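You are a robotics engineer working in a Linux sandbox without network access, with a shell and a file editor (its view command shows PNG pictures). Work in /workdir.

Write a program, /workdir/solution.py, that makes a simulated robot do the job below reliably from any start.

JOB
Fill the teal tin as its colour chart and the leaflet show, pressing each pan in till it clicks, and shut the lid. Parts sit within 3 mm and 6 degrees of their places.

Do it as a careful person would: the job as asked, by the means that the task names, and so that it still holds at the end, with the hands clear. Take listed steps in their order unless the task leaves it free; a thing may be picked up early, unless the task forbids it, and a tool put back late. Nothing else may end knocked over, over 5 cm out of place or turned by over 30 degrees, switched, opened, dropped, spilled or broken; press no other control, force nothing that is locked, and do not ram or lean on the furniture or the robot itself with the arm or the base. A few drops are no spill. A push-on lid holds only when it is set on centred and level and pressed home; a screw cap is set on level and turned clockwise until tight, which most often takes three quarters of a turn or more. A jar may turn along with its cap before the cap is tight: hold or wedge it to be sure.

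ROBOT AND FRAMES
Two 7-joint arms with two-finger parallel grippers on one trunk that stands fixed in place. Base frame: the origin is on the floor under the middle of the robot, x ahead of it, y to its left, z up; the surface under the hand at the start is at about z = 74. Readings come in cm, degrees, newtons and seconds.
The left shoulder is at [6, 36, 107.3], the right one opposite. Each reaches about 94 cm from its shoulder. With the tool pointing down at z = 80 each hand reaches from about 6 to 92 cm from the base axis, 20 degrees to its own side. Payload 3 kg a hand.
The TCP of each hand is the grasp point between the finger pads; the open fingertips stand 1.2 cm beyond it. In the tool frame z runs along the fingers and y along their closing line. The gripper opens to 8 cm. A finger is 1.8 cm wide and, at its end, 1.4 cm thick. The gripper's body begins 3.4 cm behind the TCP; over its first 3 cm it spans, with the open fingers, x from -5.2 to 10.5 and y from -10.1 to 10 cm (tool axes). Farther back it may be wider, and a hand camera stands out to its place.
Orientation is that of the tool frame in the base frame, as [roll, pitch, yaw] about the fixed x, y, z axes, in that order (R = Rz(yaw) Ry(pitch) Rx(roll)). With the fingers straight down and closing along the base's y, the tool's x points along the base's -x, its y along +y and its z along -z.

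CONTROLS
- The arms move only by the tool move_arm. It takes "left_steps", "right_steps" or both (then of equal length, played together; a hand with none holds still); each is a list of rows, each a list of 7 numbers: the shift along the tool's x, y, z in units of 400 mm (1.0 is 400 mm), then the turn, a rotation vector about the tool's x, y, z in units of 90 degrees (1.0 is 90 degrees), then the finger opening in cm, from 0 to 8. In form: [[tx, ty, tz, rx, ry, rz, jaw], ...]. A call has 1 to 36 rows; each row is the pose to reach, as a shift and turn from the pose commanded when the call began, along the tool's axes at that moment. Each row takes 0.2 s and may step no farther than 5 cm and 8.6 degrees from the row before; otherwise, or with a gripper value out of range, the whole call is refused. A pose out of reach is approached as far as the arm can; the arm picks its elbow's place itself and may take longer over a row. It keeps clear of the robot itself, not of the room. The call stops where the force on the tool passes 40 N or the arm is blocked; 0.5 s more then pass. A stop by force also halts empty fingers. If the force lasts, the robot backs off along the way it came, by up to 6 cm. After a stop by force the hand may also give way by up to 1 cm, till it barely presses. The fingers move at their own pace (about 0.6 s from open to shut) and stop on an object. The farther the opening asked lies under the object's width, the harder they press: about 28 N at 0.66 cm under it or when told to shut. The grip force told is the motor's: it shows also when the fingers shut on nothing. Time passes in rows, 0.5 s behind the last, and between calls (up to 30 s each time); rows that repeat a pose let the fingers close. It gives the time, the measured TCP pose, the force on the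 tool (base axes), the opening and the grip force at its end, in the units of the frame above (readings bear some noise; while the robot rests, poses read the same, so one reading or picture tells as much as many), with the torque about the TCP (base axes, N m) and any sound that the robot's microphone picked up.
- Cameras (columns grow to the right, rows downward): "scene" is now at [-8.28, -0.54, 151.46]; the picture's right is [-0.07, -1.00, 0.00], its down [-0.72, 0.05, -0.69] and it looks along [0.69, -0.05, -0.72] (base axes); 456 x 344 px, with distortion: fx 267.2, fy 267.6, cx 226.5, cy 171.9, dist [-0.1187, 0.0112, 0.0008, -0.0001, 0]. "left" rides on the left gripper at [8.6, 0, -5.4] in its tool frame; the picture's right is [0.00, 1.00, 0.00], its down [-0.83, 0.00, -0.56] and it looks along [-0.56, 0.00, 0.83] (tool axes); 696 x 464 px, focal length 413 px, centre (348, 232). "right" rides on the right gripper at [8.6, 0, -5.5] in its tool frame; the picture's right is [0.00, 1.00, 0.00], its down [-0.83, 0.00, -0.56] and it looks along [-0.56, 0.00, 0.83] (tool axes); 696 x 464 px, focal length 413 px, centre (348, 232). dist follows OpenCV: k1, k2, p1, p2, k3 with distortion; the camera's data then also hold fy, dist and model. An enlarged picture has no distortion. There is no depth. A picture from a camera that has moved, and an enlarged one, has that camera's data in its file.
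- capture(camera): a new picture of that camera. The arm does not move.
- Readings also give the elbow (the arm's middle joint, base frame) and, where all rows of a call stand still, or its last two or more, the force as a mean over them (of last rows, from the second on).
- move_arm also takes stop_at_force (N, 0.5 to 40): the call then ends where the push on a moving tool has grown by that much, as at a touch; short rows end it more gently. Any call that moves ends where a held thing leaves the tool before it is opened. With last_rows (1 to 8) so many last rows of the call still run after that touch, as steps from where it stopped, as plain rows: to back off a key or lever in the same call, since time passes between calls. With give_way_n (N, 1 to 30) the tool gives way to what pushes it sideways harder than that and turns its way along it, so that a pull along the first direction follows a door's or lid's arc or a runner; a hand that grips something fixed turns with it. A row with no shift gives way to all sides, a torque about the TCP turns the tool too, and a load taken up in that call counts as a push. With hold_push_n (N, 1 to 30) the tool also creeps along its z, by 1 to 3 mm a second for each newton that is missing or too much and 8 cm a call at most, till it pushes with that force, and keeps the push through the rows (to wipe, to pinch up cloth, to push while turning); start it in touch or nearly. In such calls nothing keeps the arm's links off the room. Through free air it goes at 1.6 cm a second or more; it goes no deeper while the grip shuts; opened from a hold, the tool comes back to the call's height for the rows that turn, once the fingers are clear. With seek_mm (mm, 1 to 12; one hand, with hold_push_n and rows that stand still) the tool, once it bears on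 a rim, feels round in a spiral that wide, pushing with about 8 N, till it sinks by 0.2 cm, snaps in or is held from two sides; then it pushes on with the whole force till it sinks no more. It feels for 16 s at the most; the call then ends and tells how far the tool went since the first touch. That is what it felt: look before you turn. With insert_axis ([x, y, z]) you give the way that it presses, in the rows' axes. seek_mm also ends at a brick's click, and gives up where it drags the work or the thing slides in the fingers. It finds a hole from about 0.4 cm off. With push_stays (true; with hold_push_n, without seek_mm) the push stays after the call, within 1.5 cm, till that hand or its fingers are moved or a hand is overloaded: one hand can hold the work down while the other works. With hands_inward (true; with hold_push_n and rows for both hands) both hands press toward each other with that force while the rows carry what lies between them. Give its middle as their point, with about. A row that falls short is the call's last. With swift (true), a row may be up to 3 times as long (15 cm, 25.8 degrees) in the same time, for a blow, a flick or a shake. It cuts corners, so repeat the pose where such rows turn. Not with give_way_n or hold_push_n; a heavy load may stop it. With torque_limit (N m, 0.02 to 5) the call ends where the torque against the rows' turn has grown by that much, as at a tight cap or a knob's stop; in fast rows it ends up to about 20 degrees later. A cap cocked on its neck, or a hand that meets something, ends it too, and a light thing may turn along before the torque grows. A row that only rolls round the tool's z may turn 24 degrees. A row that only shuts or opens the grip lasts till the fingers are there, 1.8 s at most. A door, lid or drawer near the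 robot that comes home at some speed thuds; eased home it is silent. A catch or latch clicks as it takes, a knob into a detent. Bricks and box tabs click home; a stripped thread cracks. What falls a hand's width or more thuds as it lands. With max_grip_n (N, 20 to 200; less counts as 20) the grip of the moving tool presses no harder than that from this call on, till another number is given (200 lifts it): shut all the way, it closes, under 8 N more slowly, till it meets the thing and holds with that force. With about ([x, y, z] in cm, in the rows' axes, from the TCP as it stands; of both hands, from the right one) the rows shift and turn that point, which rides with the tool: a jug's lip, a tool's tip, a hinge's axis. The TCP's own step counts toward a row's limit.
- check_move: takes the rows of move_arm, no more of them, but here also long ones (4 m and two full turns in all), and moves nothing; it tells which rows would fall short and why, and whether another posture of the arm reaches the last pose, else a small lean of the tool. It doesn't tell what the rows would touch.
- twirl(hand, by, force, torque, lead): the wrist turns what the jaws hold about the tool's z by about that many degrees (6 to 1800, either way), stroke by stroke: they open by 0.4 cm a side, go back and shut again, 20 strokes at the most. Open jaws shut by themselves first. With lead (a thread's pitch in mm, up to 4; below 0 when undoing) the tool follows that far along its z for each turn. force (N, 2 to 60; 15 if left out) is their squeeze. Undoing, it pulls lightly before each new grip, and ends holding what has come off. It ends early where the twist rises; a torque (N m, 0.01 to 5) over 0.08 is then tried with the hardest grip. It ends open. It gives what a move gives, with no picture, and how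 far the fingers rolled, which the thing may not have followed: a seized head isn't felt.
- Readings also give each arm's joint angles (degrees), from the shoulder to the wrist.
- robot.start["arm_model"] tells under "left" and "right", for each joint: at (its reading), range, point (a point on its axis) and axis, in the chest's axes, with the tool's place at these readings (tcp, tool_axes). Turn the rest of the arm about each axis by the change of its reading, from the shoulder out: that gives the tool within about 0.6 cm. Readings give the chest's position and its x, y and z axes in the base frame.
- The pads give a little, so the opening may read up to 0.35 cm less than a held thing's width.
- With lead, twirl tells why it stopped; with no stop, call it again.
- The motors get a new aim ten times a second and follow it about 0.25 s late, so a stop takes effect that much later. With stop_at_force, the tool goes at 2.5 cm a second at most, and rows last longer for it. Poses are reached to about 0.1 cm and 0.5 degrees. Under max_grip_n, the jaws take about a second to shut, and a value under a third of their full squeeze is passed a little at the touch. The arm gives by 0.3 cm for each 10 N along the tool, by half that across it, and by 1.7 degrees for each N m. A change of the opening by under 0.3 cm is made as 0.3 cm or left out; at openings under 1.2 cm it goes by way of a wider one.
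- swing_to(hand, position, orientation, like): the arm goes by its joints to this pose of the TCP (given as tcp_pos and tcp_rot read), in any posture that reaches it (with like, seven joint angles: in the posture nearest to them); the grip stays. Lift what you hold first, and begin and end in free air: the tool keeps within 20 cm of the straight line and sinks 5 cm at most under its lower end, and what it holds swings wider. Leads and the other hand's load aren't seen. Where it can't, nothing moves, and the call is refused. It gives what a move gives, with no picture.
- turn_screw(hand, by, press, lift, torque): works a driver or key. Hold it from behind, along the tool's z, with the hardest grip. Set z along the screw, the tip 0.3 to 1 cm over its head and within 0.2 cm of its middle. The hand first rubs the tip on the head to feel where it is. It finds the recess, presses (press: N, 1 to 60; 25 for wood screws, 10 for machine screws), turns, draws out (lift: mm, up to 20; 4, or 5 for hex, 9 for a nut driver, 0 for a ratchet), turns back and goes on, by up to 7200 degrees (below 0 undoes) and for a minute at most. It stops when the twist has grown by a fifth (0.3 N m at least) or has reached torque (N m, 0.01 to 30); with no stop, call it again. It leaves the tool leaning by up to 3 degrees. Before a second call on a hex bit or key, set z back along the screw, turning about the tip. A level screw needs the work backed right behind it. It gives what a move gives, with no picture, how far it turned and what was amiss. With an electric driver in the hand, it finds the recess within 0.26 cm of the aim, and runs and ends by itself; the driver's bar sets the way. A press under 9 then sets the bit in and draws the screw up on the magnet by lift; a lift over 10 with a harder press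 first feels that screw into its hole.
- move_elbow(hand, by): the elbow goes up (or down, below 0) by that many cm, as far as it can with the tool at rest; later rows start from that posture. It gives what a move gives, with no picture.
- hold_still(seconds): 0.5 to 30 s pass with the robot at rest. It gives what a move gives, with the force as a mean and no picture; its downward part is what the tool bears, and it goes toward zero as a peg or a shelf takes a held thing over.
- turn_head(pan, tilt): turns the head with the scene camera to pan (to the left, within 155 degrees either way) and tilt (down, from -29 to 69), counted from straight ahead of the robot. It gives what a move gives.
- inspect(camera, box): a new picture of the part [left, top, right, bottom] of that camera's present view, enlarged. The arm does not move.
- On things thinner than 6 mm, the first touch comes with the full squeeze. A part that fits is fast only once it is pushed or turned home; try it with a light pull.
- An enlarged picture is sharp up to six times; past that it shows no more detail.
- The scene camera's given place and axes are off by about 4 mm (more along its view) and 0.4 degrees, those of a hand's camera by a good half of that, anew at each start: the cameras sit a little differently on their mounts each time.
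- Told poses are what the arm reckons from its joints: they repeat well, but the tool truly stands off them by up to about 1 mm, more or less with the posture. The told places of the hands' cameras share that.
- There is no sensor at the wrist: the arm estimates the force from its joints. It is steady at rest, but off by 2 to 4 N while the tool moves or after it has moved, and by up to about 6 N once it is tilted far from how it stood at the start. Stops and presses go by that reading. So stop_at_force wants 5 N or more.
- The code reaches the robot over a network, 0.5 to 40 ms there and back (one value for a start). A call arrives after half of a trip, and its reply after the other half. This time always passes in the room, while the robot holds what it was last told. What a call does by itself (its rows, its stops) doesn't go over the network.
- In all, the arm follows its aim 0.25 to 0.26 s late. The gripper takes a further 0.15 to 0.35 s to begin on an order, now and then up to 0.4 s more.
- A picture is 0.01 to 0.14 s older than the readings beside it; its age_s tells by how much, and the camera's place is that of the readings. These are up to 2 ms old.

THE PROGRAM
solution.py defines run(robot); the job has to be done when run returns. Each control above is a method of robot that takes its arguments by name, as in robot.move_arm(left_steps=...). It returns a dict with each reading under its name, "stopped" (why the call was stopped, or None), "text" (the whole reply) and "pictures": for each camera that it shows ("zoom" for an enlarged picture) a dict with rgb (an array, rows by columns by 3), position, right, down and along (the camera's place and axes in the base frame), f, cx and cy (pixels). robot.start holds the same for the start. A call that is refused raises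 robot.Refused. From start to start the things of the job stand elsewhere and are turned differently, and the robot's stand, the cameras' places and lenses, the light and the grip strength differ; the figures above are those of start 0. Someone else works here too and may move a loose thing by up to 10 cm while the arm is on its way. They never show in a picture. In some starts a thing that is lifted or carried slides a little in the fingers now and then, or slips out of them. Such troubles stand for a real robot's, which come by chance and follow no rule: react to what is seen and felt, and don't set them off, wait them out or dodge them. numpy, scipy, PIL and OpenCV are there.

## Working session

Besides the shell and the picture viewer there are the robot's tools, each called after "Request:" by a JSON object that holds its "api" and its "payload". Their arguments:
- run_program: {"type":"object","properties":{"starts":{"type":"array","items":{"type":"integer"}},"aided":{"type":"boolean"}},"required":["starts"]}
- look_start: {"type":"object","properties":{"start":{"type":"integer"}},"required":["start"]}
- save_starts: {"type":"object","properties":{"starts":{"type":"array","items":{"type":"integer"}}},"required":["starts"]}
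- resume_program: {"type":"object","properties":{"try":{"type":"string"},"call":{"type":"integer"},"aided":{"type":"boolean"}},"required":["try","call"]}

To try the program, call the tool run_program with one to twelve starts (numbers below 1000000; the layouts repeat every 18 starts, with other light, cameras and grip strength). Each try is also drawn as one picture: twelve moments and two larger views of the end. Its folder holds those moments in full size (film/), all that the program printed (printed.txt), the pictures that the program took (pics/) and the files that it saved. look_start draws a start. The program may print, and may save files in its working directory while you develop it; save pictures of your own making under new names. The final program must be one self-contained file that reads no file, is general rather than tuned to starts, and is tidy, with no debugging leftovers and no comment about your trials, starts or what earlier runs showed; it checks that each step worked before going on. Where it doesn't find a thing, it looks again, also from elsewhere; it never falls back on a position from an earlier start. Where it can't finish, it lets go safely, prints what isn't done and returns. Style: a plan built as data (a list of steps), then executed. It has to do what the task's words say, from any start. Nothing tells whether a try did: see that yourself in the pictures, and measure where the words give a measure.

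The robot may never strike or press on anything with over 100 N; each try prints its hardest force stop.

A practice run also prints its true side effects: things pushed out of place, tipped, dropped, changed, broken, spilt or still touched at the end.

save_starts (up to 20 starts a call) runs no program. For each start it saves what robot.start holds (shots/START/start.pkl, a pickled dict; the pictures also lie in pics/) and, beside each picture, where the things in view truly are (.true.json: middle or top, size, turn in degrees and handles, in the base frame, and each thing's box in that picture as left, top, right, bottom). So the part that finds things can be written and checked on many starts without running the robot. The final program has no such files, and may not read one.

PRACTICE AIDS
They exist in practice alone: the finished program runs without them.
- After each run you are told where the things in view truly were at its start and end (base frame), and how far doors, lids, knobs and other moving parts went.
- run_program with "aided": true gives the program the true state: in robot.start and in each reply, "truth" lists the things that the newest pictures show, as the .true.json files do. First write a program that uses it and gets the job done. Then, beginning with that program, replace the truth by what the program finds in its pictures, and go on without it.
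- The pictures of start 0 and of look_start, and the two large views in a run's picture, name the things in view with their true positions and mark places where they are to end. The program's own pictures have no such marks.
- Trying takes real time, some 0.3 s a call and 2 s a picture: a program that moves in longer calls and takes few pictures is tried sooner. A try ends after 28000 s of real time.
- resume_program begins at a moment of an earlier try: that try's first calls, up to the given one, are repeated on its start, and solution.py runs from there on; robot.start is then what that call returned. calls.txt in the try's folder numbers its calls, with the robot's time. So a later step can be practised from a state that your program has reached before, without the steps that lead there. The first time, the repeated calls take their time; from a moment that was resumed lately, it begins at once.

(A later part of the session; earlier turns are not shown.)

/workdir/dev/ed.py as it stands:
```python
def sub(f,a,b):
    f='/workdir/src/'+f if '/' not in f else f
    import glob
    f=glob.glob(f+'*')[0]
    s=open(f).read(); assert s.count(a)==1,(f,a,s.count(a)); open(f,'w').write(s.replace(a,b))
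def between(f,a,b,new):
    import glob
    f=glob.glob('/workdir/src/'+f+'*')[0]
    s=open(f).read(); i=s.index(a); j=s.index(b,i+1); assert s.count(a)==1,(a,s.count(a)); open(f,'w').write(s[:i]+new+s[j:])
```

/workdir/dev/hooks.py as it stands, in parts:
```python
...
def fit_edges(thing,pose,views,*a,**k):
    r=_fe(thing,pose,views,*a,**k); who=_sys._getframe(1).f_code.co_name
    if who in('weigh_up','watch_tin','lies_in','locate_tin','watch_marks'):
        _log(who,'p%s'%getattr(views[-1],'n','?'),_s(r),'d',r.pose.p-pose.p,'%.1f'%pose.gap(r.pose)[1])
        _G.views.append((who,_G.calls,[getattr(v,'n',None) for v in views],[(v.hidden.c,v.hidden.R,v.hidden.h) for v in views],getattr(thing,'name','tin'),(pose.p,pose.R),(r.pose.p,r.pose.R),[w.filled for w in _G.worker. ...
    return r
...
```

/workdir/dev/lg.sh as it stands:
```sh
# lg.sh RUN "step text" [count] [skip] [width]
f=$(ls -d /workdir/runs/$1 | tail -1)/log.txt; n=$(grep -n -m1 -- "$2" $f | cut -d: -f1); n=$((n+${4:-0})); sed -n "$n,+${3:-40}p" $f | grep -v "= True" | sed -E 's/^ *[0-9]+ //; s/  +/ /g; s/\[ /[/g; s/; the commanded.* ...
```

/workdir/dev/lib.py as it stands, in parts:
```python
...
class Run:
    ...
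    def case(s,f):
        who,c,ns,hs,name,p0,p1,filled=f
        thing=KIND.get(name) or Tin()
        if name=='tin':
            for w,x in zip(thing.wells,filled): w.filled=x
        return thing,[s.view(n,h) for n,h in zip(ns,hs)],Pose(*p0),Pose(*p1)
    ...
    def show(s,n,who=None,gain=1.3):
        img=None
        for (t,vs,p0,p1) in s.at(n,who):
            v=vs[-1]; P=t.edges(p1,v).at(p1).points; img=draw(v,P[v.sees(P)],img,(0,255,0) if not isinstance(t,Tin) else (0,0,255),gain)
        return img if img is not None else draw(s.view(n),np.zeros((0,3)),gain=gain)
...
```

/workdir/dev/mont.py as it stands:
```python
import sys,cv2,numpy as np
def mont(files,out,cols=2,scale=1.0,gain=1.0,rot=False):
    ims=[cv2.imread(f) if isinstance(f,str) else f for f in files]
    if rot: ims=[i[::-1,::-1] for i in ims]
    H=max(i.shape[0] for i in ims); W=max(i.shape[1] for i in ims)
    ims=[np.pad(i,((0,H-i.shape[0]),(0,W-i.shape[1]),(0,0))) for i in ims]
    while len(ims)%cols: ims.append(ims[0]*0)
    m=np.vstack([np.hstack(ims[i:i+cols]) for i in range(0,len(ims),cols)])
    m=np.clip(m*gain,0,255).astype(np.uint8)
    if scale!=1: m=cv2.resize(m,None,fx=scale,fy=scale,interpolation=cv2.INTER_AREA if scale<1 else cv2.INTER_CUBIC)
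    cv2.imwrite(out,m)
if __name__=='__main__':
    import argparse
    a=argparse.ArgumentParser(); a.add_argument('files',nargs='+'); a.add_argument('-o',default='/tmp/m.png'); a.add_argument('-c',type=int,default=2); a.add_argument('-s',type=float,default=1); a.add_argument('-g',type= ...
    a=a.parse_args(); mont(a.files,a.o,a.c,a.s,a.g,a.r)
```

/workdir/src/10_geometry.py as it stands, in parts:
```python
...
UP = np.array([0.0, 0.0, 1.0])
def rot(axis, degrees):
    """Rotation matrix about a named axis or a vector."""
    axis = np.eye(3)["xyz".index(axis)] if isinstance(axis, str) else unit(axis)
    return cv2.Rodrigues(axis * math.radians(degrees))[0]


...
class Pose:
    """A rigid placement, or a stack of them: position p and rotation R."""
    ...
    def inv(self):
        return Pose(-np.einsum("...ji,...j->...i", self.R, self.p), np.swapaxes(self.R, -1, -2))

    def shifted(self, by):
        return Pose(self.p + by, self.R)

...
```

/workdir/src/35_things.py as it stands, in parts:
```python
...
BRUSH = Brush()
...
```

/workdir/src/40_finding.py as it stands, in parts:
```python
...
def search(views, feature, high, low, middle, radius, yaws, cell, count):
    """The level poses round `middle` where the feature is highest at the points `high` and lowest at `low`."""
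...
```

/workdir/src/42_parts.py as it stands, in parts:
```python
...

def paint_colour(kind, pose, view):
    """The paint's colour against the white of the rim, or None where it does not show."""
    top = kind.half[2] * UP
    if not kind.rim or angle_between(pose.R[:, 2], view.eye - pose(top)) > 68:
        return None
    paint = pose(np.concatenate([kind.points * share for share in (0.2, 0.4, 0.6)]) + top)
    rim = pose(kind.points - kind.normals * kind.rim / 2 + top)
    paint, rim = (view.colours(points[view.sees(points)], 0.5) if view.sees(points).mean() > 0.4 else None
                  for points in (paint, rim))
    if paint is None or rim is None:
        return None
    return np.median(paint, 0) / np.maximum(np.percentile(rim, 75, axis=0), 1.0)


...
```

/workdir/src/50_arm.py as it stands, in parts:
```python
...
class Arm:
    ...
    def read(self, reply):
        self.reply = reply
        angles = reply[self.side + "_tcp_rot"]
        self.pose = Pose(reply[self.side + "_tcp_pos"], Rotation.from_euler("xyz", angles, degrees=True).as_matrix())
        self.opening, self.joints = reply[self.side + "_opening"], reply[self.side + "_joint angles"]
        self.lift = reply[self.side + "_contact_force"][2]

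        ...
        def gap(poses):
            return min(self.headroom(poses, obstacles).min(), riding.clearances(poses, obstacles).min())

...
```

Request:
{"api": "run_program", "payload": {"starts": [4,8]}}

```text
start 4: the program ran to its end; ended at 693 s after 598 calls; force stops 0; side effects: none; picture: runs/019_start4/film.png
truly, at the start (base frame, cm): teal tin middle [62.3, -4.2, 74.8], turned -89.0 degrees; white eraser middle [60.0, -35.7, 75.4], turned -7.0 degrees; travel brush middle [70.6, -30.5, 76.2], turned -90.0 degrees; large green pan middle [52.3, 20.3, 75.4], turned -167.0 degrees; large red pan middle [66.1, 20.9, 75.4], turned -53.0 degrees; large grey pan middle [69.3, 13.3, 75.4], turned 2.0 degrees; large blue pan middle [61.6, 28.7, 75.4], turned -169.0 degrees; large yellow pan middle [51.5, 8.5, 74.8], turned 53.0 degrees; large brown pan middle [61.1, 14.5, 75.4], turned -4.0 degrees; large pink pan middle [71.0, 26.1, 75.4], turned 18.0 degrees; large black pan middle [65.4, 14.3, 75.4], turned 180.0 degrees; large teal pan middle [58.0, 19.7, 75.4], turned -124.0 degrees; large purple pan middle [51.0, -22.7, 75.4], turned 32.0 degrees; large beige pan middle [54.9, -34.8, 75.4], turned 55.0 degrees; large orange pan middle [53.5, -39.9, 75.4], turned 5.0 degrees; round gold pan middle [64.1, -30.0, 75.4], turned 155.0 degrees
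truly, at the end (base frame, cm): teal tin middle [63.5, -4.0, 74.8], turned -90.0 degrees; white eraser middle [59.9, -12.5, 75.1], turned -91.0 degrees; travel brush middle [63.5, -4.1, 75.5], turned -90.0 degrees; large green pan middle [60.0, 2.5, 75.1], turned -89.0 degrees; large red pan middle [67.0, -0.2, 75.1], turned 90.0 degrees; large grey pan middle [60.0, -5.6, 75.1], turned -90.0 degrees; large blue pan middle [67.0, -8.3, 75.1], turned -90.0 degrees; large yellow pan middle [67.0, 5.2, 75.1], turned 89.0 degrees; large brown pan middle [60.0, -2.9, 75.1], turned -91.0 degrees; large pink pan middle [67.0, -2.9, 75.1], turned 89.0 degrees; large black pan middle [60.0, -8.3, 75.1], turned 89.0 degrees; large teal pan middle [60.0, 5.2, 75.1], turned -90.0 degrees; large purple pan middle [67.0, -5.6, 75.1], turned 89.0 degrees; large beige pan middle [60.0, -0.2, 75.1], turned 90.0 degrees; large orange pan middle [67.0, 2.5, 75.1], turned -90.0 degrees; round gold pan middle [66.9, -12.5, 75.1], turned 96.0 degrees
set in the back row, pan 3: the pan is not where it was
set in the back row, pan 3: the pan has not dropped into its place
set in the back row, pan 4: the pan has not dropped into its place
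set in the front row, pan 4: the pan has not dropped into its place
set in the front row, pan 5: the pan has not dropped into its place
set in the round pan: the round pan has not dropped into its place
The tin is filled and shut.
calls 598 real 324 s

start 8: the program ran to its end; ended at 802 s after 632 calls; force stops 0; side effects: none; picture: runs/019_start8/film.png
truly, at the start (base frame, cm): teal tin middle [67.3, -5.5, 74.8], turned -90.0 degrees; white eraser middle [67.8, -40.8, 75.3], turned 13.0 degrees; travel brush middle [75.6, -30.5, 76.2], turned -90.0 degrees; large green pan middle [55.3, 28.1, 75.4], turned 47.0 degrees; large red pan middle [60.8, 20.3, 75.4], turned -100.0 degrees; large grey pan middle [56.3, 8.6, 75.2], turned 25.0 degrees; large blue pan middle [61.0, 25.5, 75.4], turned -60.0 degrees; large yellow pan middle [68.2, 27.3, 75.4], turned -144.0 degrees; large brown pan middle [66.6, 14.8, 75.4], turned 81.0 degrees; large pink pan middle [73.5, 19.2, 75.4], turned -119.0 degrees; large black pan middle [59.0, 15.7, 75.4], turned 102.0 degrees; large teal pan middle [72.0, 12.4, 75.4], turned 113.0 degrees; large purple pan middle [57.4, -30.6, 75.4], turned 167.0 degrees; large beige pan middle [70.8, -20.1, 75.3], turned -111.0 degrees; large orange pan middle [60.6, -39.3, 75.4], turned 98.0 degrees; round gold pan middle [69.5, -29.5, 75.4], turned -7.0 degrees
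truly, at the end (base frame, cm): teal tin middle [68.0, -5.7, 74.8], turned -89.0 degrees; white eraser middle [64.6, -14.3, 75.1], turned -89.0 degrees; travel brush middle [68.0, -5.6, 75.5], turned -90.0 degrees; large green pan middle [64.5, 0.8, 75.1], turned 92.0 degrees; large red pan middle [71.5, -1.9, 75.1], turned -89.0 degrees; large grey pan middle [64.5, -7.3, 75.1], turned 90.0 degrees; large blue pan middle [71.6, -10.0, 75.1], turned 91.0 degrees; large yellow pan middle [71.4, 3.5, 75.1], turned -90.0 degrees; large brown pan middle [64.5, -4.6, 75.1], turned 91.0 degrees; large pink pan middle [71.5, -4.6, 75.1], turned -89.0 degrees; large black pan middle [64.6, -10.0, 75.1], turned 91.0 degrees; large teal pan middle [64.4, 3.5, 75.1], turned -89.0 degrees; large purple pan middle [71.5, -7.3, 75.1], turned 91.0 degrees; large beige pan middle [64.5, -1.9, 75.1], turned 90.0 degrees; large orange pan middle [71.5, 0.8, 75.1], turned 91.0 degrees; round gold pan middle [71.6, -14.2, 75.1], turned -117.0 degrees
set in the back row, pan 2: the pan has not dropped into its place
press in the back row, pan 4: the back row, pan 4 does not click
set in the eraser: the eraser is not where it was
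The tin is filled and shut.
calls 632 real 368 s
```

```bash
cd /workdir && for s in 4 8; do echo "=== $s"; grep -E "MISAIM|lies_in p|stroke |watch_tin p|check p|!! settle|!! push|RELEASE" runs/019_start$s/log.txt | awk '/MISAIM/{on=1} on{print} /lies_in p/{ }' | sed -E 's/^ *[0-9]+ //; s/  +/ /g; s/\[ /[/g; s/Fit\(\(/(/' | awk '/MISAIM/{print ""; k=1} /RELEASE/{r=1} {if(k&&(/MISAIM/||/lies_in/||/stroke/||/!!/||prev~/lies_in/||prev~/stroke/))print; prev=$0}' | cut -c1-120; done
```

```text
=== 4

c63 MISAIM [0.11 -0.14 0. ]
c70 lies_in p70 ([65.68 5.05 75.35] y-89.8 t0.1) s0.98 n164) d [-0.01 -0.02 0.09] 0.5
c81 check p81 ([53.51 -39.95 75.41] y5.0 t0.0) s0.98 n181) d [0.11 -0.05 0.02] 0.0

c97 MISAIM [0.25 -0.02 0. ]
c104 lies_in p104 ([65.77 2.23 75.27] y-89.6 t0.3) s0.98 n164) d [-0.02 -0.03 0.1 ] 0.5
c114 check p114 ([66.02 20.99 75.34] y-58.0 t0.0) s0.02 n181) d [-0.05 0.18 -0.03] 5.0

c142 MISAIM [0.27 -0.03 0. ]
c149 lies_in p149 ([65.92 -0.51 75.31] y-91.1 t13.2) s0.81 n162) d [0.04 -0.14 0.06] 13.3
c150 check p150 ([65.52 -0.58 76.29] y87.7 t6.2) s0.59 n181) d [-0.33 0.01 0.19] 6.9
c153 !! settle the pan has not dropped into its place
c158 lies_in p158 ([66.07 -0.44 75.21] y-91.5 t10.1) s0.86 n162) d [0.16 -0.1 -0.07] 10.3
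c159 check p159 ([65.92 -0.5 75.43] y-91.7 t14.9) s0.90 n202) d [0.02 0.03 0.01] 0.1
c159 stroke left back row, pan 3 pan([65.92 -0.5 75.43] y-91.7 t14.9)[0.77 0.19 0.17]
c165 watch_tin p165 ([62.5 -4.19 74.87] y-89.8 t0.0) s0.98 n767) d [0.06 -0.02 -0. ] 0.1
c166 lies_in p166 ([65.96 -0.35 75.37] y-89.8 t0.3) s0.98 n164) d [-0.02 0.03 0.1 ] 0.3
c173 check p173 ([71.07 26.16 75.49] y17.4 t0.0) s0.99 n181) d [0.06 0.09 0.06] 0.1

c186 MISAIM [0.23 -0.11 0. ]
c193 lies_in p193 ([65.86 -3.18 75.42] y-89.1 t8.6) s0.98 n181) d [-0.19 -0.06 0.13] 8.6
c194 check p194 ([65.43 -3.29 76.54] y89.6 t2.7) s0.64 n181) d [-0.54 0.06 0.51] 2.9
c197 !! settle the pan has not dropped into its place
c202 lies_in p202 ([65.87 -3.15 75.41] y-89.1 t8.6) s0.98 n181) d [-0.19 -0.03 0.14] 8.6
c203 check p203 ([65.87 -3.15 75.41] y-89.1 t8.6) s0.96 n181) d [0.01 0.02 -0.02] 0.2
c203 stroke left back row, pan 4 pan([65.87 -3.15 75.41] y-89.1 t8.6)[0.95 0.51 0.69]
c209 watch_tin p209 ([62.62 -4.26 74.87] y-89.8 t0.1) s0.99 n775) d [0.05 -0.03 0. ] 0.1
c210 lies_in p210 ([66.07 -3.15 75.34] y-90.4 t0.2) s0.98 n164) d [-0.04 -0. 0.07] 0.6
c217 check p217 ([51. -22.7 75.5] y32.1 t0.0) s0.96 n181) d [0.18 -0.01 0.05] 0.2

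c230 MISAIM [-0.02 0.23 0. ]
c237 lies_in p237 ([66.15 -5.85 75.37] y-90.2 t0.2) s0.98 n163) d [0.03 0.01 0.07] 0.5
c245 check p245 ([61.59 28.7 75.48] y11.2 t0.0) s0.98 n181) d [0.05 0.04 0.06] 0.1

c258 MISAIM [-0.02 0.16 0. ]
c265 lies_in p265 ([66.25 -8.64 75.36] y-90.0 t0.2) s0.98 n163) d [-0.01 -0. 0.07] 0.3
c272 check p272 ([58.01 19.7 75.5 ] y55.9 t0.0) s0.98 n181) d [0.05 0.07 0.07] 0.0

c285 MISAIM [0.08 -0.19 0. ]
c292 lies_in p292 ([59.14 4.78 75.43] y-89.8 t7.7) s0.99 n181) d [-0.15 -0.01 0.16] 7.7
c293 check p293 ([59.12 4.78 75.45] y90.2 t7.8) s0.96 n181) d [0.03 0.03 -0.27] 8.0
c293 stroke left front row, pan 1 pan([59.12 4.78 75.45] y90.2 t7.8)[0.17 0.55 0.59]
c299 watch_tin p299 ([62.91 -4.41 74.88] y-90.2 t0.3) s0.96 n596) d [0.12 0.01 0.01] 0.4
c300 lies_in p300 ([59.44 4.83 75.33] y-90.0 t0.2) s0.98 n162) d [-0. 0.02 0.06] 0.3
c307 check p307 ([52.33 20.27 75.48] y13.0 t0.0) s0.99 n181) d [0.05 0.04 0.03] 0.1

c320 MISAIM [-0.16 -0.09 0. ]
c324 lies_in p324 ([59.47 2.12 75.37] y-88.5 t0.3) s0.98 n164) d [-0.02 0.02 0.12] 1.8
c334 check p334 ([54.87 -34.81 75.42] y55.0 t0.0) s0.99 n181) d [0.09 -0.02 -0. ] 0.0

c347 MISAIM [-0.04 0.22 0. ]
c354 lies_in p354 ([59.53 -0.64 75.25] y-89.1 t0.3) s0.98 n162) d [0.02 0.02 0.05] 0.9
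c362 check p362 ([61.17 14.47 75.41] y-3.6 t0.0) s0.99 n181) d [0.06 0.02 0.02] 0.3

c375 MISAIM [0.25 -0.01 0. ]
c382 lies_in p382 ([59.56 -3.43 75.31] y-92.0 t14.5) s0.87 n172) d [-0.05 -0.15 0.11] 14.7
c383 check p383 ([58.98 -3.52 76.5 ] y-91.1 t0.0) s0.44 n181) d [-0.59 0.08 0.42] 1.4
c386 !! settle the pan has not dropped into its place
c391 lies_in p391 ([59.54 -3.4 75.31] y-92.0 t14.4) s0.88 n169) d [-0.03 -0.15 0.09] 14.7
c392 check p392 ([59.59 -3.41 75.34] y-92.9 t15.0) s0.86 n202) d [-0. 0.03 -0.01] 0.1
c392 stroke right front row, pan 4 pan([59.59 -3.41 75.34] y-92.9 t15.0)[0.44 0.26 0.17]
c398 watch_tin p398 ([63.18 -4.22 74.78] y-90.1 t0.4) s0.96 n806) d [0.1 0.12 -0.03] 0.4
c399 lies_in p399 ([59.65 -3.13 75.25] y-90.6 t0.3) s0.97 n162) d [-0.04 -0.01 0.05] 0.6
c406 check p406 ([69.27 13.23 75.43] y2.1 t0.0) s0.97 n177) d [-0.01 0.02 0.05] 0.3

c434 MISAIM [0.25 0.1 0. ]
c441 lies_in p441 ([59.72 -6.03 75.28] y-89.2 t13.9) s0.76 n170) d [0.04 -0.22 0.08] 13.9
c442 check p442 ([59.51 -5.98 75.79] y-89.8 t0.0) s0.50 n181) d [-0.25 0.05 -0.13] 0.3
c445 !! settle the pan has not dropped into its place
c450 lies_in p450 ([59.86 -5.99 75.14] y-89.8 t10.4) s0.77 n161) d [0.19 -0.18 -0.08] 10.4
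c451 check p451 ([59.74 -6.05 75.34] y-89.9 t15.0) s0.89 n202) d [0. 0.01 -0.01] 0.0
c451 stroke right front row, pan 5 pan([59.74 -6.05 75.34] y-89.9 t15.0)[0.52 0.56 0.61]
c457 watch_tin p457 ([63.26 -4.07 74.8 ] y-90.2 t0.4) s0.94 n824) d [0.08 0.15 -0.01] 0.4
c458 lies_in p458 ([59.76 -5.71 75.27] y-90.1 t0.4) s0.95 n164) d [0.01 -0.05 0.06] 0.4
c465 check p465 ([65.44 14.23 75.42] y0.2 t0.0) s0.99 n181) d [0.02 0.01 0.05] 0.3

c478 MISAIM [0.11 0.15 0. ]
c482 lies_in p482 ([59.78 -8.36 75.26] y-91.1 t0.3) s0.98 n164) d [-0.03 0. 0.06] 0.9
c489 check p489 ([60. -35.74 75.38] y-6.5 t0.0) s0.88 n122) d [0.16 -0.08 -0.09] 3.3

c502 MISAIM [0.04 0.2 0. ]
c509 lies_in p509 ([59.72 -12.53 75.11] y-90.6 t1.4) s0.98 n94) d [0. -0. -0.2] 1.4
c511 check p511 ([64.08 -30.05 75.43] y-83.2 t0.0) s0.99 n169) d [0.13 -0.1 0.03] 0.0

c524 MISAIM [-0.23 -0.14 0. ]
c529 lies_in p529 ([66.57 -12.51 75.31] y-90.4 t5.8) s0.59 n141) d [-0.21 0.08 0.11] 5.8
c530 check p530 ([66.51 -12.52 75.72] y-134.8 t9.5) s0.58 n169) d [-0.12 -0.18 -0.12] 10.2
c533 !! settle the round pan has not dropped into its place
c555 lies_in p555 ([66.76 -12.6 75.28] y-90.3 t0.4) s1.00 n140) d [-0.01 0.03 0.05] 0.4
c563 check p563 ([70.59 -30.47 76.22] y-0.0 t90.0) s0.86 n180) d [0.12 -0.1 0.14] 0.1
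c583 lies_in p583 ([63.5 -4.05 75.57] y90.2 t89.9) s0.92 n176) d [-0.01 0.01 -0.03] 0.1
=== 8

c63 MISAIM [0.12 -0.13 0. ]
c67 lies_in p67 ([70.66 3.7 75.36] y-89.0 t7.5) s0.98 n181) d [-0.08 -0.04 0.14] 7.6
c68 check p68 ([71.02 3.71 75.25] y90.8 t0.0) s0.75 n181) d [0.42 0.08 -0.49] 1.3
c68 stroke left back row, pan 1 pan([71.02 3.71 75.25] y90.8 t0.0)[0.92 0.78 0.16]
c74 watch_tin p74 ([67.15 -5.47 74.8 ] y-89.7 t0.2) s0.98 n535) d [-0.08 -0.01 -0.03] 0.4
c75 lies_in p75 ([70.57 3.75 75.29] y-90.3 t0.1) s0.99 n164) d [-0.03 -0.01 0.07] 0.6
c85 check p85 ([60.58 -39.28 75.45] y-82.4 t0.0) s0.98 n181) d [-0.09 0.03 0.06] 0.0

c98 MISAIM [0.25 -0.02 0. ]
c105 lies_in p105 ([70.61 0.92 75.34] y-90.5 t8.6) s0.94 n167) d [-0.02 -0.07 0.16] 8.7
c106 check p106 ([70. 0.84 76.56] y-90.5 t0.0) s0.66 n181) d [-0.66 0.04 0.54] 1.2
c109 !! settle the pan has not dropped into its place
c114 lies_in p114 ([70.72 0.93 75.28] y-91.0 t5.4) s0.90 n164) d [0.06 -0.07 0.1 ] 5.6
c115 check p115 ([70.63 0.87 75.42] y-91.1 t10.3) s0.94 n202) d [-0.01 -0.02 -0.01] 0.1
c115 stroke right back row, pan 2 pan([70.63 0.87 75.42] y-91.1 t10.3)[0.95 0.49 0.18]
c121 watch_tin p121 ([67.28 -5.44 74.77] y-89.9 t0.2) s0.99 n675) d [0.08 0.07 -0.01] 0.3
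c122 lies_in p122 ([70.73 1.04 75.28] y-89.9 t0.2) s0.98 n164) d [-0.04 -0.02 0.1 ] 0.2
c131 check p131 ([60.77 20.33 75.46] y79.7 t0.0) s0.98 n181) d [-0.06 -0.03 0.03] 0.0

c144 MISAIM [0.27 -0.03 0. ]
c151 lies_in p151 ([70.73 -1.66 75.28] y-89.4 t0.1) s0.99 n162) d [-0.02 -0.05 0.06] 0.5
c159 check p159 ([73.46 19.24 75.46] y60.9 t0.0) s0.98 n181) d [-0.09 -0.02 0.02] 0.1

c172 MISAIM [0.23 -0.11 0. ]
c179 lies_in p179 ([70.97 -4.55 75.1 ] y-94.1 t3.8) s0.70 n159) d [0.15 -0.17 -0.12] 5.7
c196 lies_in p196 ([70.77 -4.58 75.36] y-92.6 t3.0) s0.52 n166) d [-0.05 -0.2 0.15] 4.1
c203 check p203 ([70.77 -4.69 75.56] y87.6 t0.0) s0.99 n202) d [-0.02 -0.01 -0. ] 0.1
c230 lies_in p230 ([71.02 -4.51 75.27] y-89.8 t0.3) s0.98 n162) d [0.06 -0.01 0.03] 0.3
c238 check p238 ([57.43 -30.6 75.45] y-13.3 t0.0) s0.99 n181) d [-0.02 0.01 0.07] 0.0

c251 MISAIM [-0.02 0.23 0. ]
c258 lies_in p258 ([71.04 -7.18 75.27] y-88.9 t0.2) s0.98 n162) d [0.02 0.02 0.06] 1.0
c268 check p268 ([60.99 25.5 75.46] y-59.8 t0.0) s0.99 n181) d [-0.04 -0.07 0.02] 0.1

c301 MISAIM [-0.02 0.16 0. ]
c308 lies_in p308 ([71.14 -9.87 75.27] y-89.7 t0.2) s0.98 n162) d [0.07 -0.02 0.05] 0.2
c319 check p319 ([71.99 12.46 75.47] y-67.2 t0.0) s0.98 n189) d [-0.07 0.02 0.06] 0.0

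c347 MISAIM [0.08 -0.19 0. ]
c354 lies_in p354 ([63.98 3.57 75.36] y-89.7 t2.3) s0.81 n166) d [-0.11 -0.08 0.14] 2.3
c361 check p361 ([55.27 28.15 75.45] y46.7 t0.0) s0.98 n181) d [-0.07 -0.02 0.03] 0.1

c374 MISAIM [-0.16 -0.09 0. ]
c381 lies_in p381 ([64.18 0.9 75.27] y-88.7 t1.0) s0.92 n164) d [0.01 0.05 0.08] 1.5
c391 check p391 ([70.85 -20.04 75.38] y68.2 t24.4) s0.85 n189) d [-0.02 0.02 -0.01] 0.9

c418 MISAIM [-0.04 0.22 0. ]
c425 lies_in p425 ([64.29 -1.84 75.28] y-90.5 t0.2) s0.98 n162) d [0.1 -0.01 0.04] 0.9
c435 check p435 ([66.55 14.81 75.47] y81.0 t0.0) s0.98 n181) d [-0.09 -0.04 0.05] 0.1

c448 MISAIM [0.25 -0.01 0. ]
c452 lies_in p452 ([64.34 -4.54 75.29] y-89.7 t0.1) s0.99 n162) d [0.06 -0.04 0.05] 0.2
c460 check p460 ([56.3 8.65 75.25] y25.3 t13.4) s0.96 n181) d [-0.02 0.01 0.11] 0.4

c473 MISAIM [0.25 0.09 0. ]
c480 lies_in p480 ([64.41 -7.31 75.33] y-90.2 t0.2) s0.99 n164) d [0.03 -0.04 0.11] 0.7
c487 check p487 ([59. 15.71 75.45] y-77.6 t0.0) s0.98 n181) d [-0.03 -0.04 0.06] 0.0

c500 MISAIM [0.11 0.15 0. ]
c507 lies_in p507 ([64.49 -10.02 75.28] y-89.0 t0.1) s0.99 n162) d [0.05 -0.02 0.04] 0.7
c518 check p518 ([67.85 -40.85 75.36] y13.4 t18.2) s0.93 n122) d [-0.02 -0.02 0. ] 3.9

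c553 MISAIM [0.04 0.19 0. ]
c560 lies_in p560 ([64.67 -14.29 75.1 ] y-88.8 t1.9) s0.97 n96) d [0.11 -0.02 -0.1 ] 2.0
c563 check p563 ([69.55 -29.48 75.46] y-86.0 t0.0) s0.98 n169) d [0.02 0.01 -0.04] 0.0

c577 MISAIM [-0.23 -0.14 0. ]
c582 lies_in p582 ([71.88 -13.97 75.02] y-89.8 t13.1) s0.78 n135) d [0.31 0.23 -0.18] 13.1
c583 check p583 ([71.55 -13.88 75.49] y166.2 t16.1) s0.91 n169) d [0.12 0.11 -0.51] 16.1
c583 stroke right round pan round pan([71.55 -13.88 75.49] y166.2 t16.1)[0.76 0.59 0.15]
c589 watch_tin p589 ([67.97 -5.79 74.89] y-89.0 t0.3) s0.98 n372) d [-0.01 -0.06 0.08] 0.5
c590 lies_in p590 ([71.58 -14.24 75.29] y-89.0 t0.1) s0.99 n138) d [-0.04 -0.01 0.04] 0.1
c598 check p598 ([75.62 -30.43 76.26] y-0.2 t90.0) s0.89 n180) d [-0.04 -0. 0.07] 0.3
c617 lies_in p617 ([68.12 -5.62 75.58] y-89.0 t89.7) s0.94 n176) d [0.01 0.12 -0.04] 0.6
```

```bash
cd /workdir && cat > /tmp/e2.py <<'EOF'
exec(open('/workdir/dev/ed.py').read())
sub('42','''def paint_colour(kind, pose, view):''','''def fit_in_well(kind, seat, view):
    """Fits a part that lies in its seat, or tipped in with one side still on the rim."""
    starts = [seat.shifted(0.1 * UP), seat.shifted(0.5 * UP)]
    for side in (rot("z", seat.yaw + turn)[:, 0] for turn in range(0, 360, 45)):
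        starts.append(Pose(seat.p + 0.3 * UP + 0.1 * side, rot(np.cross(side, UP), 11) @ seat.R))
    fits = []
    for start in starts[:2 if kind is BRUSH else None]:
        fits.append(fit_edges(kind, start, [view], (0.3, 0.12, 0.05), (0.3, 0.3, 0.3, 6, 6, 6)))
        if fits[0].score > 0.93:
            break
    return max(fits, key=lambda fit: fit.score)


def paint_colour(kind, pose, view):''')
EOF
python /tmp/e2.py; cat > dev/exp4.py <<'EOF'
exec(open('/workdir/dev/lib.py').read())
for d in sorted(sum((glob.glob('/workdir/runs/'+p) for p in ('013_*','017_*','018_*','019_*')),[])):
    try: r=Run(d.split('/')[-1])
    except Exception: continue
    for f in r.fits:
        if f[0]!='lies_in': continue
        try: t,vs,p0,p1=r.case(f)
        except KeyError: continue
        seat=p0.shifted(-0.1*UP); old=fit_edges(t,p0,vs,(0.3,0.12,0.05),(0.3,0.3,0.3,6,6,6)); new=fit_in_well(t,seat,vs[0])
        def s(fit): 
            q=seat.inv()@fit.pose; return 's%.2f d%.2f z%.2f t%4.1f y%4.1f'%(fit.score,np.linalg.norm((fit.pose.p-seat.p)[:2]),fit.pose.p[2]-seat.p[2],q.tilt,0 if t.round else q.yaw)
        if old.score<=0.93 or old.pose.gap(seat)[1]>2.2: print(d[-11:],f[1],t.name[:6].ljust(6),s(old),'|',s(new))
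EOF
OMP_NUM_THREADS=1 python dev/exp4.py
```

```text
/013_start0 636 brush  s0.90 d0.10 z0.10 t 0.2 y 0.0 | s0.90 d0.10 z0.10 t 0.2 y 0.0
/013_start1 401 pan    s0.96 d0.37 z0.28 t14.1 y 0.0 | s0.96 d0.37 z0.28 t14.1 y 0.0
/013_start1 605 brush  s0.92 d0.11 z0.10 t 0.2 y 0.0 | s0.92 d0.11 z0.10 t 0.2 y 0.0
017_start39 418 pan    s0.92 d0.04 z0.17 t 0.5 y-1.9 | s0.97 d0.04 z0.18 t 0.1 y-2.0
017_start39 576 round  s0.90 d0.17 z0.36 t 8.3 y 0.0 | s0.91 d0.17 z0.36 t 8.3 y 0.0
017_start39 597 round  s0.78 d0.15 z0.16 t 1.7 y 0.0 | s0.96 d0.18 z0.25 t 0.2 y 0.0
018_start38 330 pan    s0.54 d0.22 z0.35 t 1.1 y 0.2 | s0.54 d0.22 z0.35 t 1.1 y 0.2
018_start38 387 pan    s0.79 d0.06 z0.18 t 5.2 y-2.1 | s0.95 d0.05 z0.20 t 7.6 y-2.1
018_start38 755 eraser s0.97 d0.10 z-0.02 t 2.7 y-0.7 | s0.97 d0.10 z-0.02 t 2.7 y-0.7
018_start38 779 round  s0.97 d0.17 z0.30 t11.3 y 0.0 | s0.97 d0.17 z0.30 t11.3 y 0.0
018_start41 612 eraser s0.95 d0.09 z-0.04 t 2.6 y-0.7 | s0.95 d0.09 z-0.04 t 2.6 y-0.7
018_start41 665 brush  s0.90 d0.16 z0.04 t 0.1 y 0.0 | s0.90 d0.16 z0.04 t 0.1 y 0.0
018_start48 550 eraser s0.90 d0.26 z0.08 t 6.5 y-0.0 | s0.93 d0.28 z0.21 t11.9 y-0.3
018_start51 423 pan    s0.87 d0.04 z0.14 t 0.3 y 0.1 | s0.91 d0.04 z0.14 t 0.4 y 0.1
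018_start51 499 pan    s0.89 d0.15 z0.14 t 2.1 y-0.4 | s0.91 d0.16 z0.19 t 0.2 y-0.5
018_start51 524 pan    s0.92 d0.04 z0.20 t 0.3 y-0.6 | s0.93 d0.04 z0.20 t 0.2 y-0.6
018_start51 657 brush  s0.40 d0.16 z0.20 t 1.7 y 0.0 | s0.43 d0.27 z0.71 t 1.6 y 0.0
/019_start4 149 pan    s0.81 d0.15 z0.16 t13.2 y-1.5 | s0.93 d0.17 z0.27 t15.0 y-2.0
/019_start4 158 pan    s0.86 d0.18 z0.03 t10.1 y-1.8 | s0.95 d0.16 z0.26 t14.9 y-2.0
/019_start4 193 pan    s0.98 d0.20 z0.23 t 8.6 y 0.6 | s0.98 d0.20 z0.23 t 8.6 y 0.6
/019_start4 202 pan    s0.98 d0.19 z0.24 t 8.6 y 0.6 | s0.98 d0.19 z0.24 t 8.6 y 0.6
/019_start4 292 pan    s0.99 d0.15 z0.26 t 7.7 y 0.2 | s0.99 d0.15 z0.26 t 7.7 y 0.2
/019_start4 382 pan    s0.87 d0.16 z0.21 t14.5 y-2.1 | s0.94 d0.17 z0.25 t14.9 y-3.1
/019_start4 391 pan    s0.88 d0.15 z0.19 t14.4 y-2.2 | s0.92 d0.16 z0.22 t14.9 y-3.0
/019_start4 441 pan    s0.76 d0.22 z0.18 t13.9 y 1.0 | s0.92 d0.25 z0.25 t14.9 y 0.2
/019_start4 450 pan    s0.77 d0.26 z0.02 t10.4 y 0.3 | s0.94 d0.25 z0.24 t14.9 y 0.2
/019_start4 529 round  s0.59 d0.22 z0.21 t 5.8 y 0.0 | s0.90 d0.25 z0.37 t14.2 y 0.0
/019_start4 583 brush  s0.92 d0.01 z0.07 t 0.1 y 0.0 | s0.92 d0.01 z0.07 t 0.1 y 0.0
/019_start8 67 pan    s0.98 d0.09 z0.24 t 7.5 y 1.0 | s0.98 d0.09 z0.24 t 7.5 y 1.0
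/019_start8 105 pan    s0.94 d0.07 z0.26 t 8.6 y-0.9 | s0.94 d0.07 z0.26 t 8.6 y-0.9
/019_start8 114 pan    s0.90 d0.09 z0.20 t 5.4 y-1.4 | s0.99 d0.13 z0.34 t10.3 y-1.5
/019_start8 179 pan    s0.70 d0.23 z-0.02 t 3.8 y-4.2 | s0.70 d0.23 z-0.02 t 3.8 y-4.2
/019_start8 196 pan    s0.52 d0.21 z0.25 t 3.0 y-2.7 | s0.57 d0.28 z0.42 t 8.4 y-2.2
/019_start8 354 pan    s0.81 d0.14 z0.24 t 2.3 y 0.2 | s0.99 d0.09 z0.27 t 7.4 y 0.1
/019_start8 381 pan    s0.92 d0.05 z0.18 t 1.0 y 1.1 | s0.99 d0.05 z0.20 t 0.1 y 1.2
/019_start8 582 round  s0.78 d0.39 z-0.08 t13.1 y 0.0 | s0.95 d0.32 z0.40 t16.1 y 0.0
```

```bash
cd /workdir && python - <<'EOF'
exec(open('/workdir/dev/lib.py').read())
r=Run('019_start8'); q=Run('018_start38')
mont([r.show(179),r.show(196),q.show(330),r.show(354)],'/tmp/m3.png',2,0.9)
EOF
sh dev/lg.sh '019_start8' 'c179 ' 50
```

```text
c179 lies_in p179 ([70.97 -4.55 75.1 ] y-94.1 t3.8) s0.70 n159) d [0.15 -0.17 -0.12] 5.7
c179 #### STEP press in the back row, pan 4
c179 fill back row, pan 4
c180 . l 4 [70.8 -4.36 78.73] [179.9 0. -179.9] F [-2. 0. 0.] o 0.0
c181 . l 3 [70.8 -4.36 78.75] [179.9 0. -179.9] F [-2. 0. 1.] o 0.0
c181 push_home left [70.82 -4.38 76.06] 1.0 30
c182 . l 3 [70.84 -4.35 77.59] [180. 0. -179.9] F [-2. 1. 2.] o 0.0
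c183 . l 9 [71. -4.44 77.58] [-179.6 0.2 -179.9] F [-6. 5. 21.] o 0.0
c184 . l 3 [71.01 -4.45 77.57] [-179.5 0.2 180. ] F [-8. 6. 25.] o 0.0
c185 . l 3 [71.04 -4.46 77.57] [-179.4 0.2 -180. ] F [-10. 7. 28.] o 0.0
c186 . l 3 [71.09 -4.49 77.57] [-179.4 0.3 -180. ] F [-11. 8. 31.] o 0.0
c187 . l 3 [71.12 -4.51 77.57] [-179.3 0.3 -180. ] F [-10. 8. 34.] o 0.0
c188 . l 8 [70.85 -4.5 79.48] [179.9 0. -179.9] F [-2. 1. -0.] o 0.0
c188 = False
c188 push_home left [70.82 -4.38 76.06] 1.0 30
c189 . l 3 [70.86 -4.34 77.66] [179.9 0. -179.9] F [-2. 1. -1.] o 0.0
c190 . l 9 [70.94 -4.39 77.58] [-179.8 0.1 -179.9] F [-8. 5. 20.] o 0.0
c191 . l 3 [70.98 -4.41 77.58] [-179.7 0.1 -179.9] F [-9. 5. 22.] o 0.0
c192 . l 3 [71.01 -4.42 77.57] [-179.7 0.2 -179.9] F [-8. 6. 25.] o 0.0
c193 . l 3 [71.03 -4.43 77.56] [-179.6 0.2 -179.9] F [-10. 7. 28.] o 0.0
c194 . l 3 [71.09 -4.45 77.57] [-179.5 0.2 -180. ] F [-11. 8. 32.] o 0.0
c195 . l 8 [70.82 -4.35 79.65] [-180. 0. -179.9] F [-1. 0. 1.] o 0.0
c195 = False
c195 lies_in left back row, pan 4 0.15
c196 lies_in p196 ([70.77 -4.58 75.36] y-92.6 t3.0) s0.52 n166) d [-0.05 -0.2 0.15] 4.1
c196 = False
c196 recover
c197 . l 5 [70.78 -4.41 82.63] [179.9 0. -179.9] F [-0. 0. 0.] o 0.0
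c197 fill back row, pan 4
c197 find_all
c197 scan [70.82 -4.38 75.01] 0
c198 . l 13 [53.5 6.33 107.26] [180. -0.1 148. ] F [-3. 1. 0.] o 0.0
c199 . l swing_to [38.08 39.96 107.27] [-179.9 0. 180. ] F [-1. -0. 1.] o 0.0
c200 . r 14 [66.63 -6.35 99.67] [179.9 -14.2 -154.1] F [0. -3. 0.] o 7.94
c202 check right pan([70.79 -4.67 75.57] y87.7 t0.0)[0.96 0.54 0.73]
c203 check p203 ([70.77 -4.69 75.56] y87.6 t0.0) s0.99 n202) d [-0.02 -0.01 -0. ] 0.1
c205 check right eraser([63.79 -1.74 77.52] y-1.1 t70.3)
c206 check p206 ([63.82 -1.78 77.6 ] y-1.1 t69.8) s0.70 n122) d [0.03 -0.04 0.08] 1.1
c206 check right eraser([63.85 3.54 76.65] y-1.5 t78.0)
c207 check p207 ([63.86 3.3 76.96] y-1.6 t75.1) s0.67 n122) d [0.01 -0.23 0.32] 2.9
c207 = False
c208 check right pan([70.28 -7.6 76.97] y-179.6 t90.0)
c209 check p209 ([70.17 -7.62 77.27] y-179.8 t88.1) s0.69 n94) d [-0.11 -0.01 0.3 ] 2.0
c209 = False
c209 take pan([70.77 -4.69 75.56] y87.6 t0.0)[1. 0.55 0.75] G(right ([0. 0. 1.8] y90.0 t0.0) 3.5)
c210 . r 13 [70.83 -4.69 80.94] [180. 0.1 177.8] F [0. 0. -0.] o 3.53
c210 check right pan([70.77 -4.69 75.56] y87.6 t0.0)[1. 0.55 0.75]
c211 check p211 ([70.68 -4.72 75.62] y87.6 t0.0) s0.99 n181) d [-0.1 -0.03 0.06] 0.0
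```

View /tmp/m3.png

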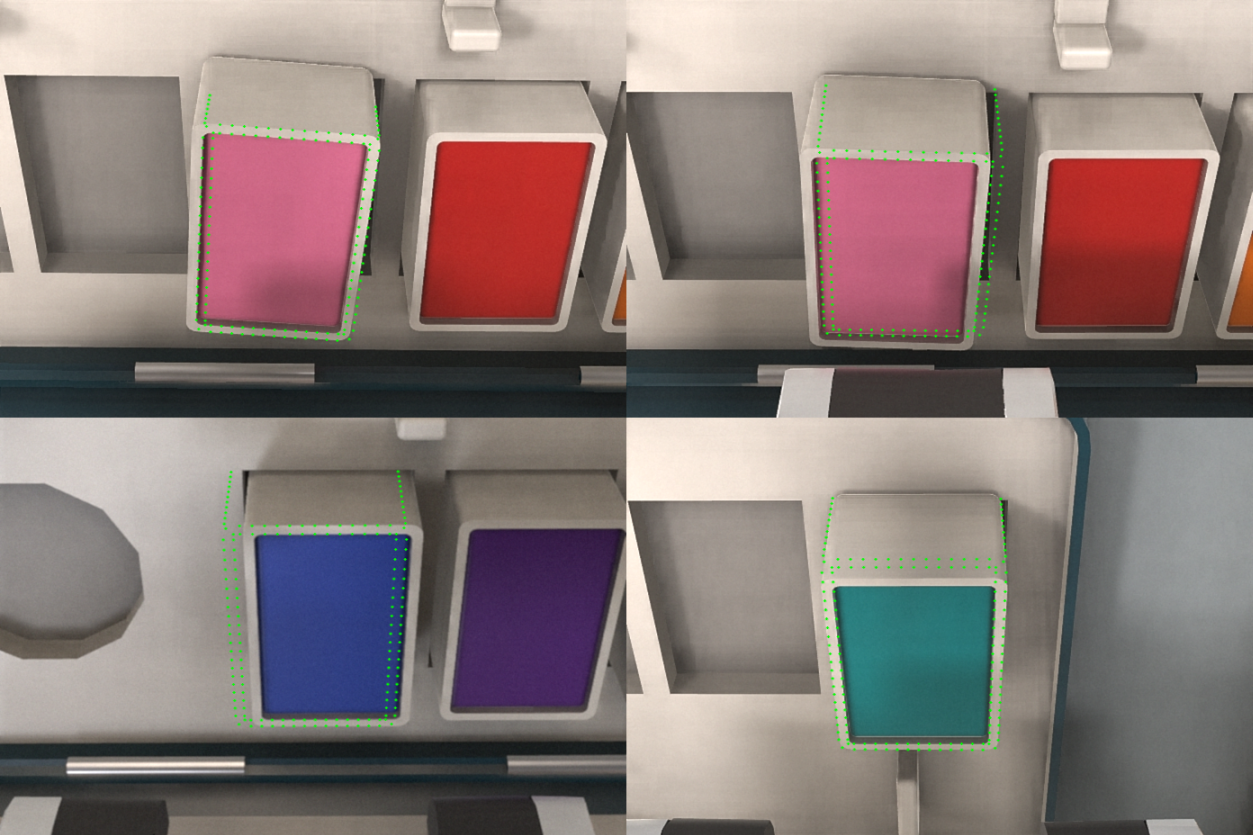

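```bash
cd /workdir && cat > /tmp/e3.py <<'EOF'
exec(open('/workdir/dev/ed.py').read())
between('42','def fit_in_well(kind, seat, view):','def paint_colour(kind, pose, view):','''def fit_in_well(kind, seat, view):
    """Fits a part that lies in its seat, on the rim beside it, or tipped in with one side still on the rim."""
    starts = [seat.shifted(0.1 * UP)]
    for side in (rot("z", seat.yaw + turn)[:, 0] for turn in range(0, 360, 45)):
        starts += [seat.shifted(0.1 * UP + 0.3 * side), seat.shifted(0.5 * UP + 0.3 * side)]
        starts += [Pose(seat.p + 0.3 * UP + 0.1 * side, rot(np.cross(side, UP), 11) @ seat.R)] * (kind is not BRUSH)
    fits = []
    for start in starts:
        fits.append(fit_edges(kind, start, [view], (0.3, 0.12, 0.05), (0.3, 0.3, 0.3, 6, 6, 6)))
        if fits[0].score > 0.93:
            break
    return max(fits, key=lambda fit: fit.score)


''')
EOF
python /tmp/e3.py; time OMP_NUM_THREADS=1 python dev/exp4.py | awk -F'|' '{print}' | grep -E "brush|eraser| 330 | 179 | 196 | 423 | 597 | 499 "
```

```text
/013_start0 636 brush  s0.90 d0.10 z0.10 t 0.2 y 0.0 | s0.90 d0.10 z0.10 t 0.2 y 0.0
/013_start1 605 brush  s0.92 d0.11 z0.10 t 0.2 y 0.0 | s0.93 d0.10 z0.11 t 0.3 y 0.0
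017_start39 597 round  s0.78 d0.15 z0.16 t 1.7 y 0.0 | s0.97 d0.18 z0.25 t 0.3 y 0.0
018_start38 330 pan    s0.54 d0.22 z0.35 t 1.1 y 0.2 | s0.98 d0.36 z0.19 t 0.3 y 0.1
018_start38 755 eraser s0.97 d0.10 z-0.02 t 2.7 y-0.7 | s0.97 d0.10 z-0.02 t 2.7 y-0.7
018_start41 612 eraser s0.95 d0.09 z-0.04 t 2.6 y-0.7 | s0.95 d0.09 z-0.04 t 2.6 y-0.7
018_start41 665 brush  s0.90 d0.16 z0.04 t 0.1 y 0.0 | s0.90 d0.16 z0.04 t 0.1 y 0.0
018_start48 550 eraser s0.90 d0.26 z0.08 t 6.5 y-0.0 | s0.97 d0.42 z0.28 t 7.5 y-0.1
018_start51 423 pan    s0.87 d0.04 z0.14 t 0.3 y 0.1 | s0.91 d0.04 z0.14 t 0.4 y 0.1
018_start51 499 pan    s0.89 d0.15 z0.14 t 2.1 y-0.4 | s0.91 d0.16 z0.19 t 0.2 y-0.5
018_start51 657 brush  s0.40 d0.16 z0.20 t 1.7 y 0.0 | s0.51 d0.54 z-0.42 t 1.4 y 0.0
/019_start4 583 brush  s0.92 d0.01 z0.07 t 0.1 y 0.0 | s0.92 d0.01 z0.07 t 0.1 y 0.0
/019_start8 179 pan    s0.70 d0.23 z-0.02 t 3.8 y-4.2 | s0.99 d0.39 z0.47 t 0.3 y-4.4
/019_start8 196 pan    s0.52 d0.21 z0.25 t 3.0 y-2.7 | s0.99 d0.37 z0.51 t 0.7 y-2.6
real	0m10.839s
user	0m10.690s
sys	0m0.152s
```

```bash
cd /workdir && cat > dev/exp5.py <<'EOF'
import re,glob,numpy as np
for d in sorted(sum((glob.glob('/workdir/runs/'+p) for p in ('013_*','017_*','018_*','019_*')),[])):
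    try: L=open(d+'/log.txt').read().split('\n')
    except Exception: continue
    for i,l in enumerate(L):
        m=re.search(r'check p(\d+) Fit\(\(\[(.*?)\] y(\S+) t(\S+)\) s(\S+) n(\d+)',l)
        if m and 0.66<float(m[5])<0.86 and 'brush' not in L[i-1]:
            print(d[-11:],m[1],re.search(r'check \w+ ([a-z ]+)',L[i-1])[1],np.array(m[2].split(),float),'t',m[4],'s',m[5],'n',m[6])
EOF
python dev/exp5.py
```

```text
/013_start1 405 pan [ 62.37 -10.49  75.11] t 11.6 s 0.74 n 66
017_start38 47 eraser [ 76.02 -51.4   75.26] t 11.4 s 0.79 n 142
018_start38 47 eraser [ 76.04 -51.4   75.26] t 11.4 s 0.79 n 142
018_start38 331 pan [ 68.21 -23.46  75.28] t 0.0 s 0.78 n 181
018_start38 730 eraser [74.05 -3.53 74.88] t 0.0 s 0.85 n 121
/019_start4 533 round pan [ 66.57 -12.5   75.46] t 14.1 s 0.77 n 170
/019_start8 30 pan [ 70.87 -20.06  75.38] t 25.0 s 0.85 n 202
/019_start8 68 pan [71.02  3.71 75.25] t 0.0 s 0.75 n 181
/019_start8 206 eraser [63.82 -1.78 77.6 ] t 69.8 s 0.70 n 122
/019_start8 207 eraser [63.86  3.3  76.96] t 75.1 s 0.67 n 122
/019_start8 209 pan [70.17 -7.62 77.27] t 88.1 s 0.69 n 94
/019_start8 391 pan [ 70.85 -20.04  75.38] t 24.4 s 0.85 n 189
```

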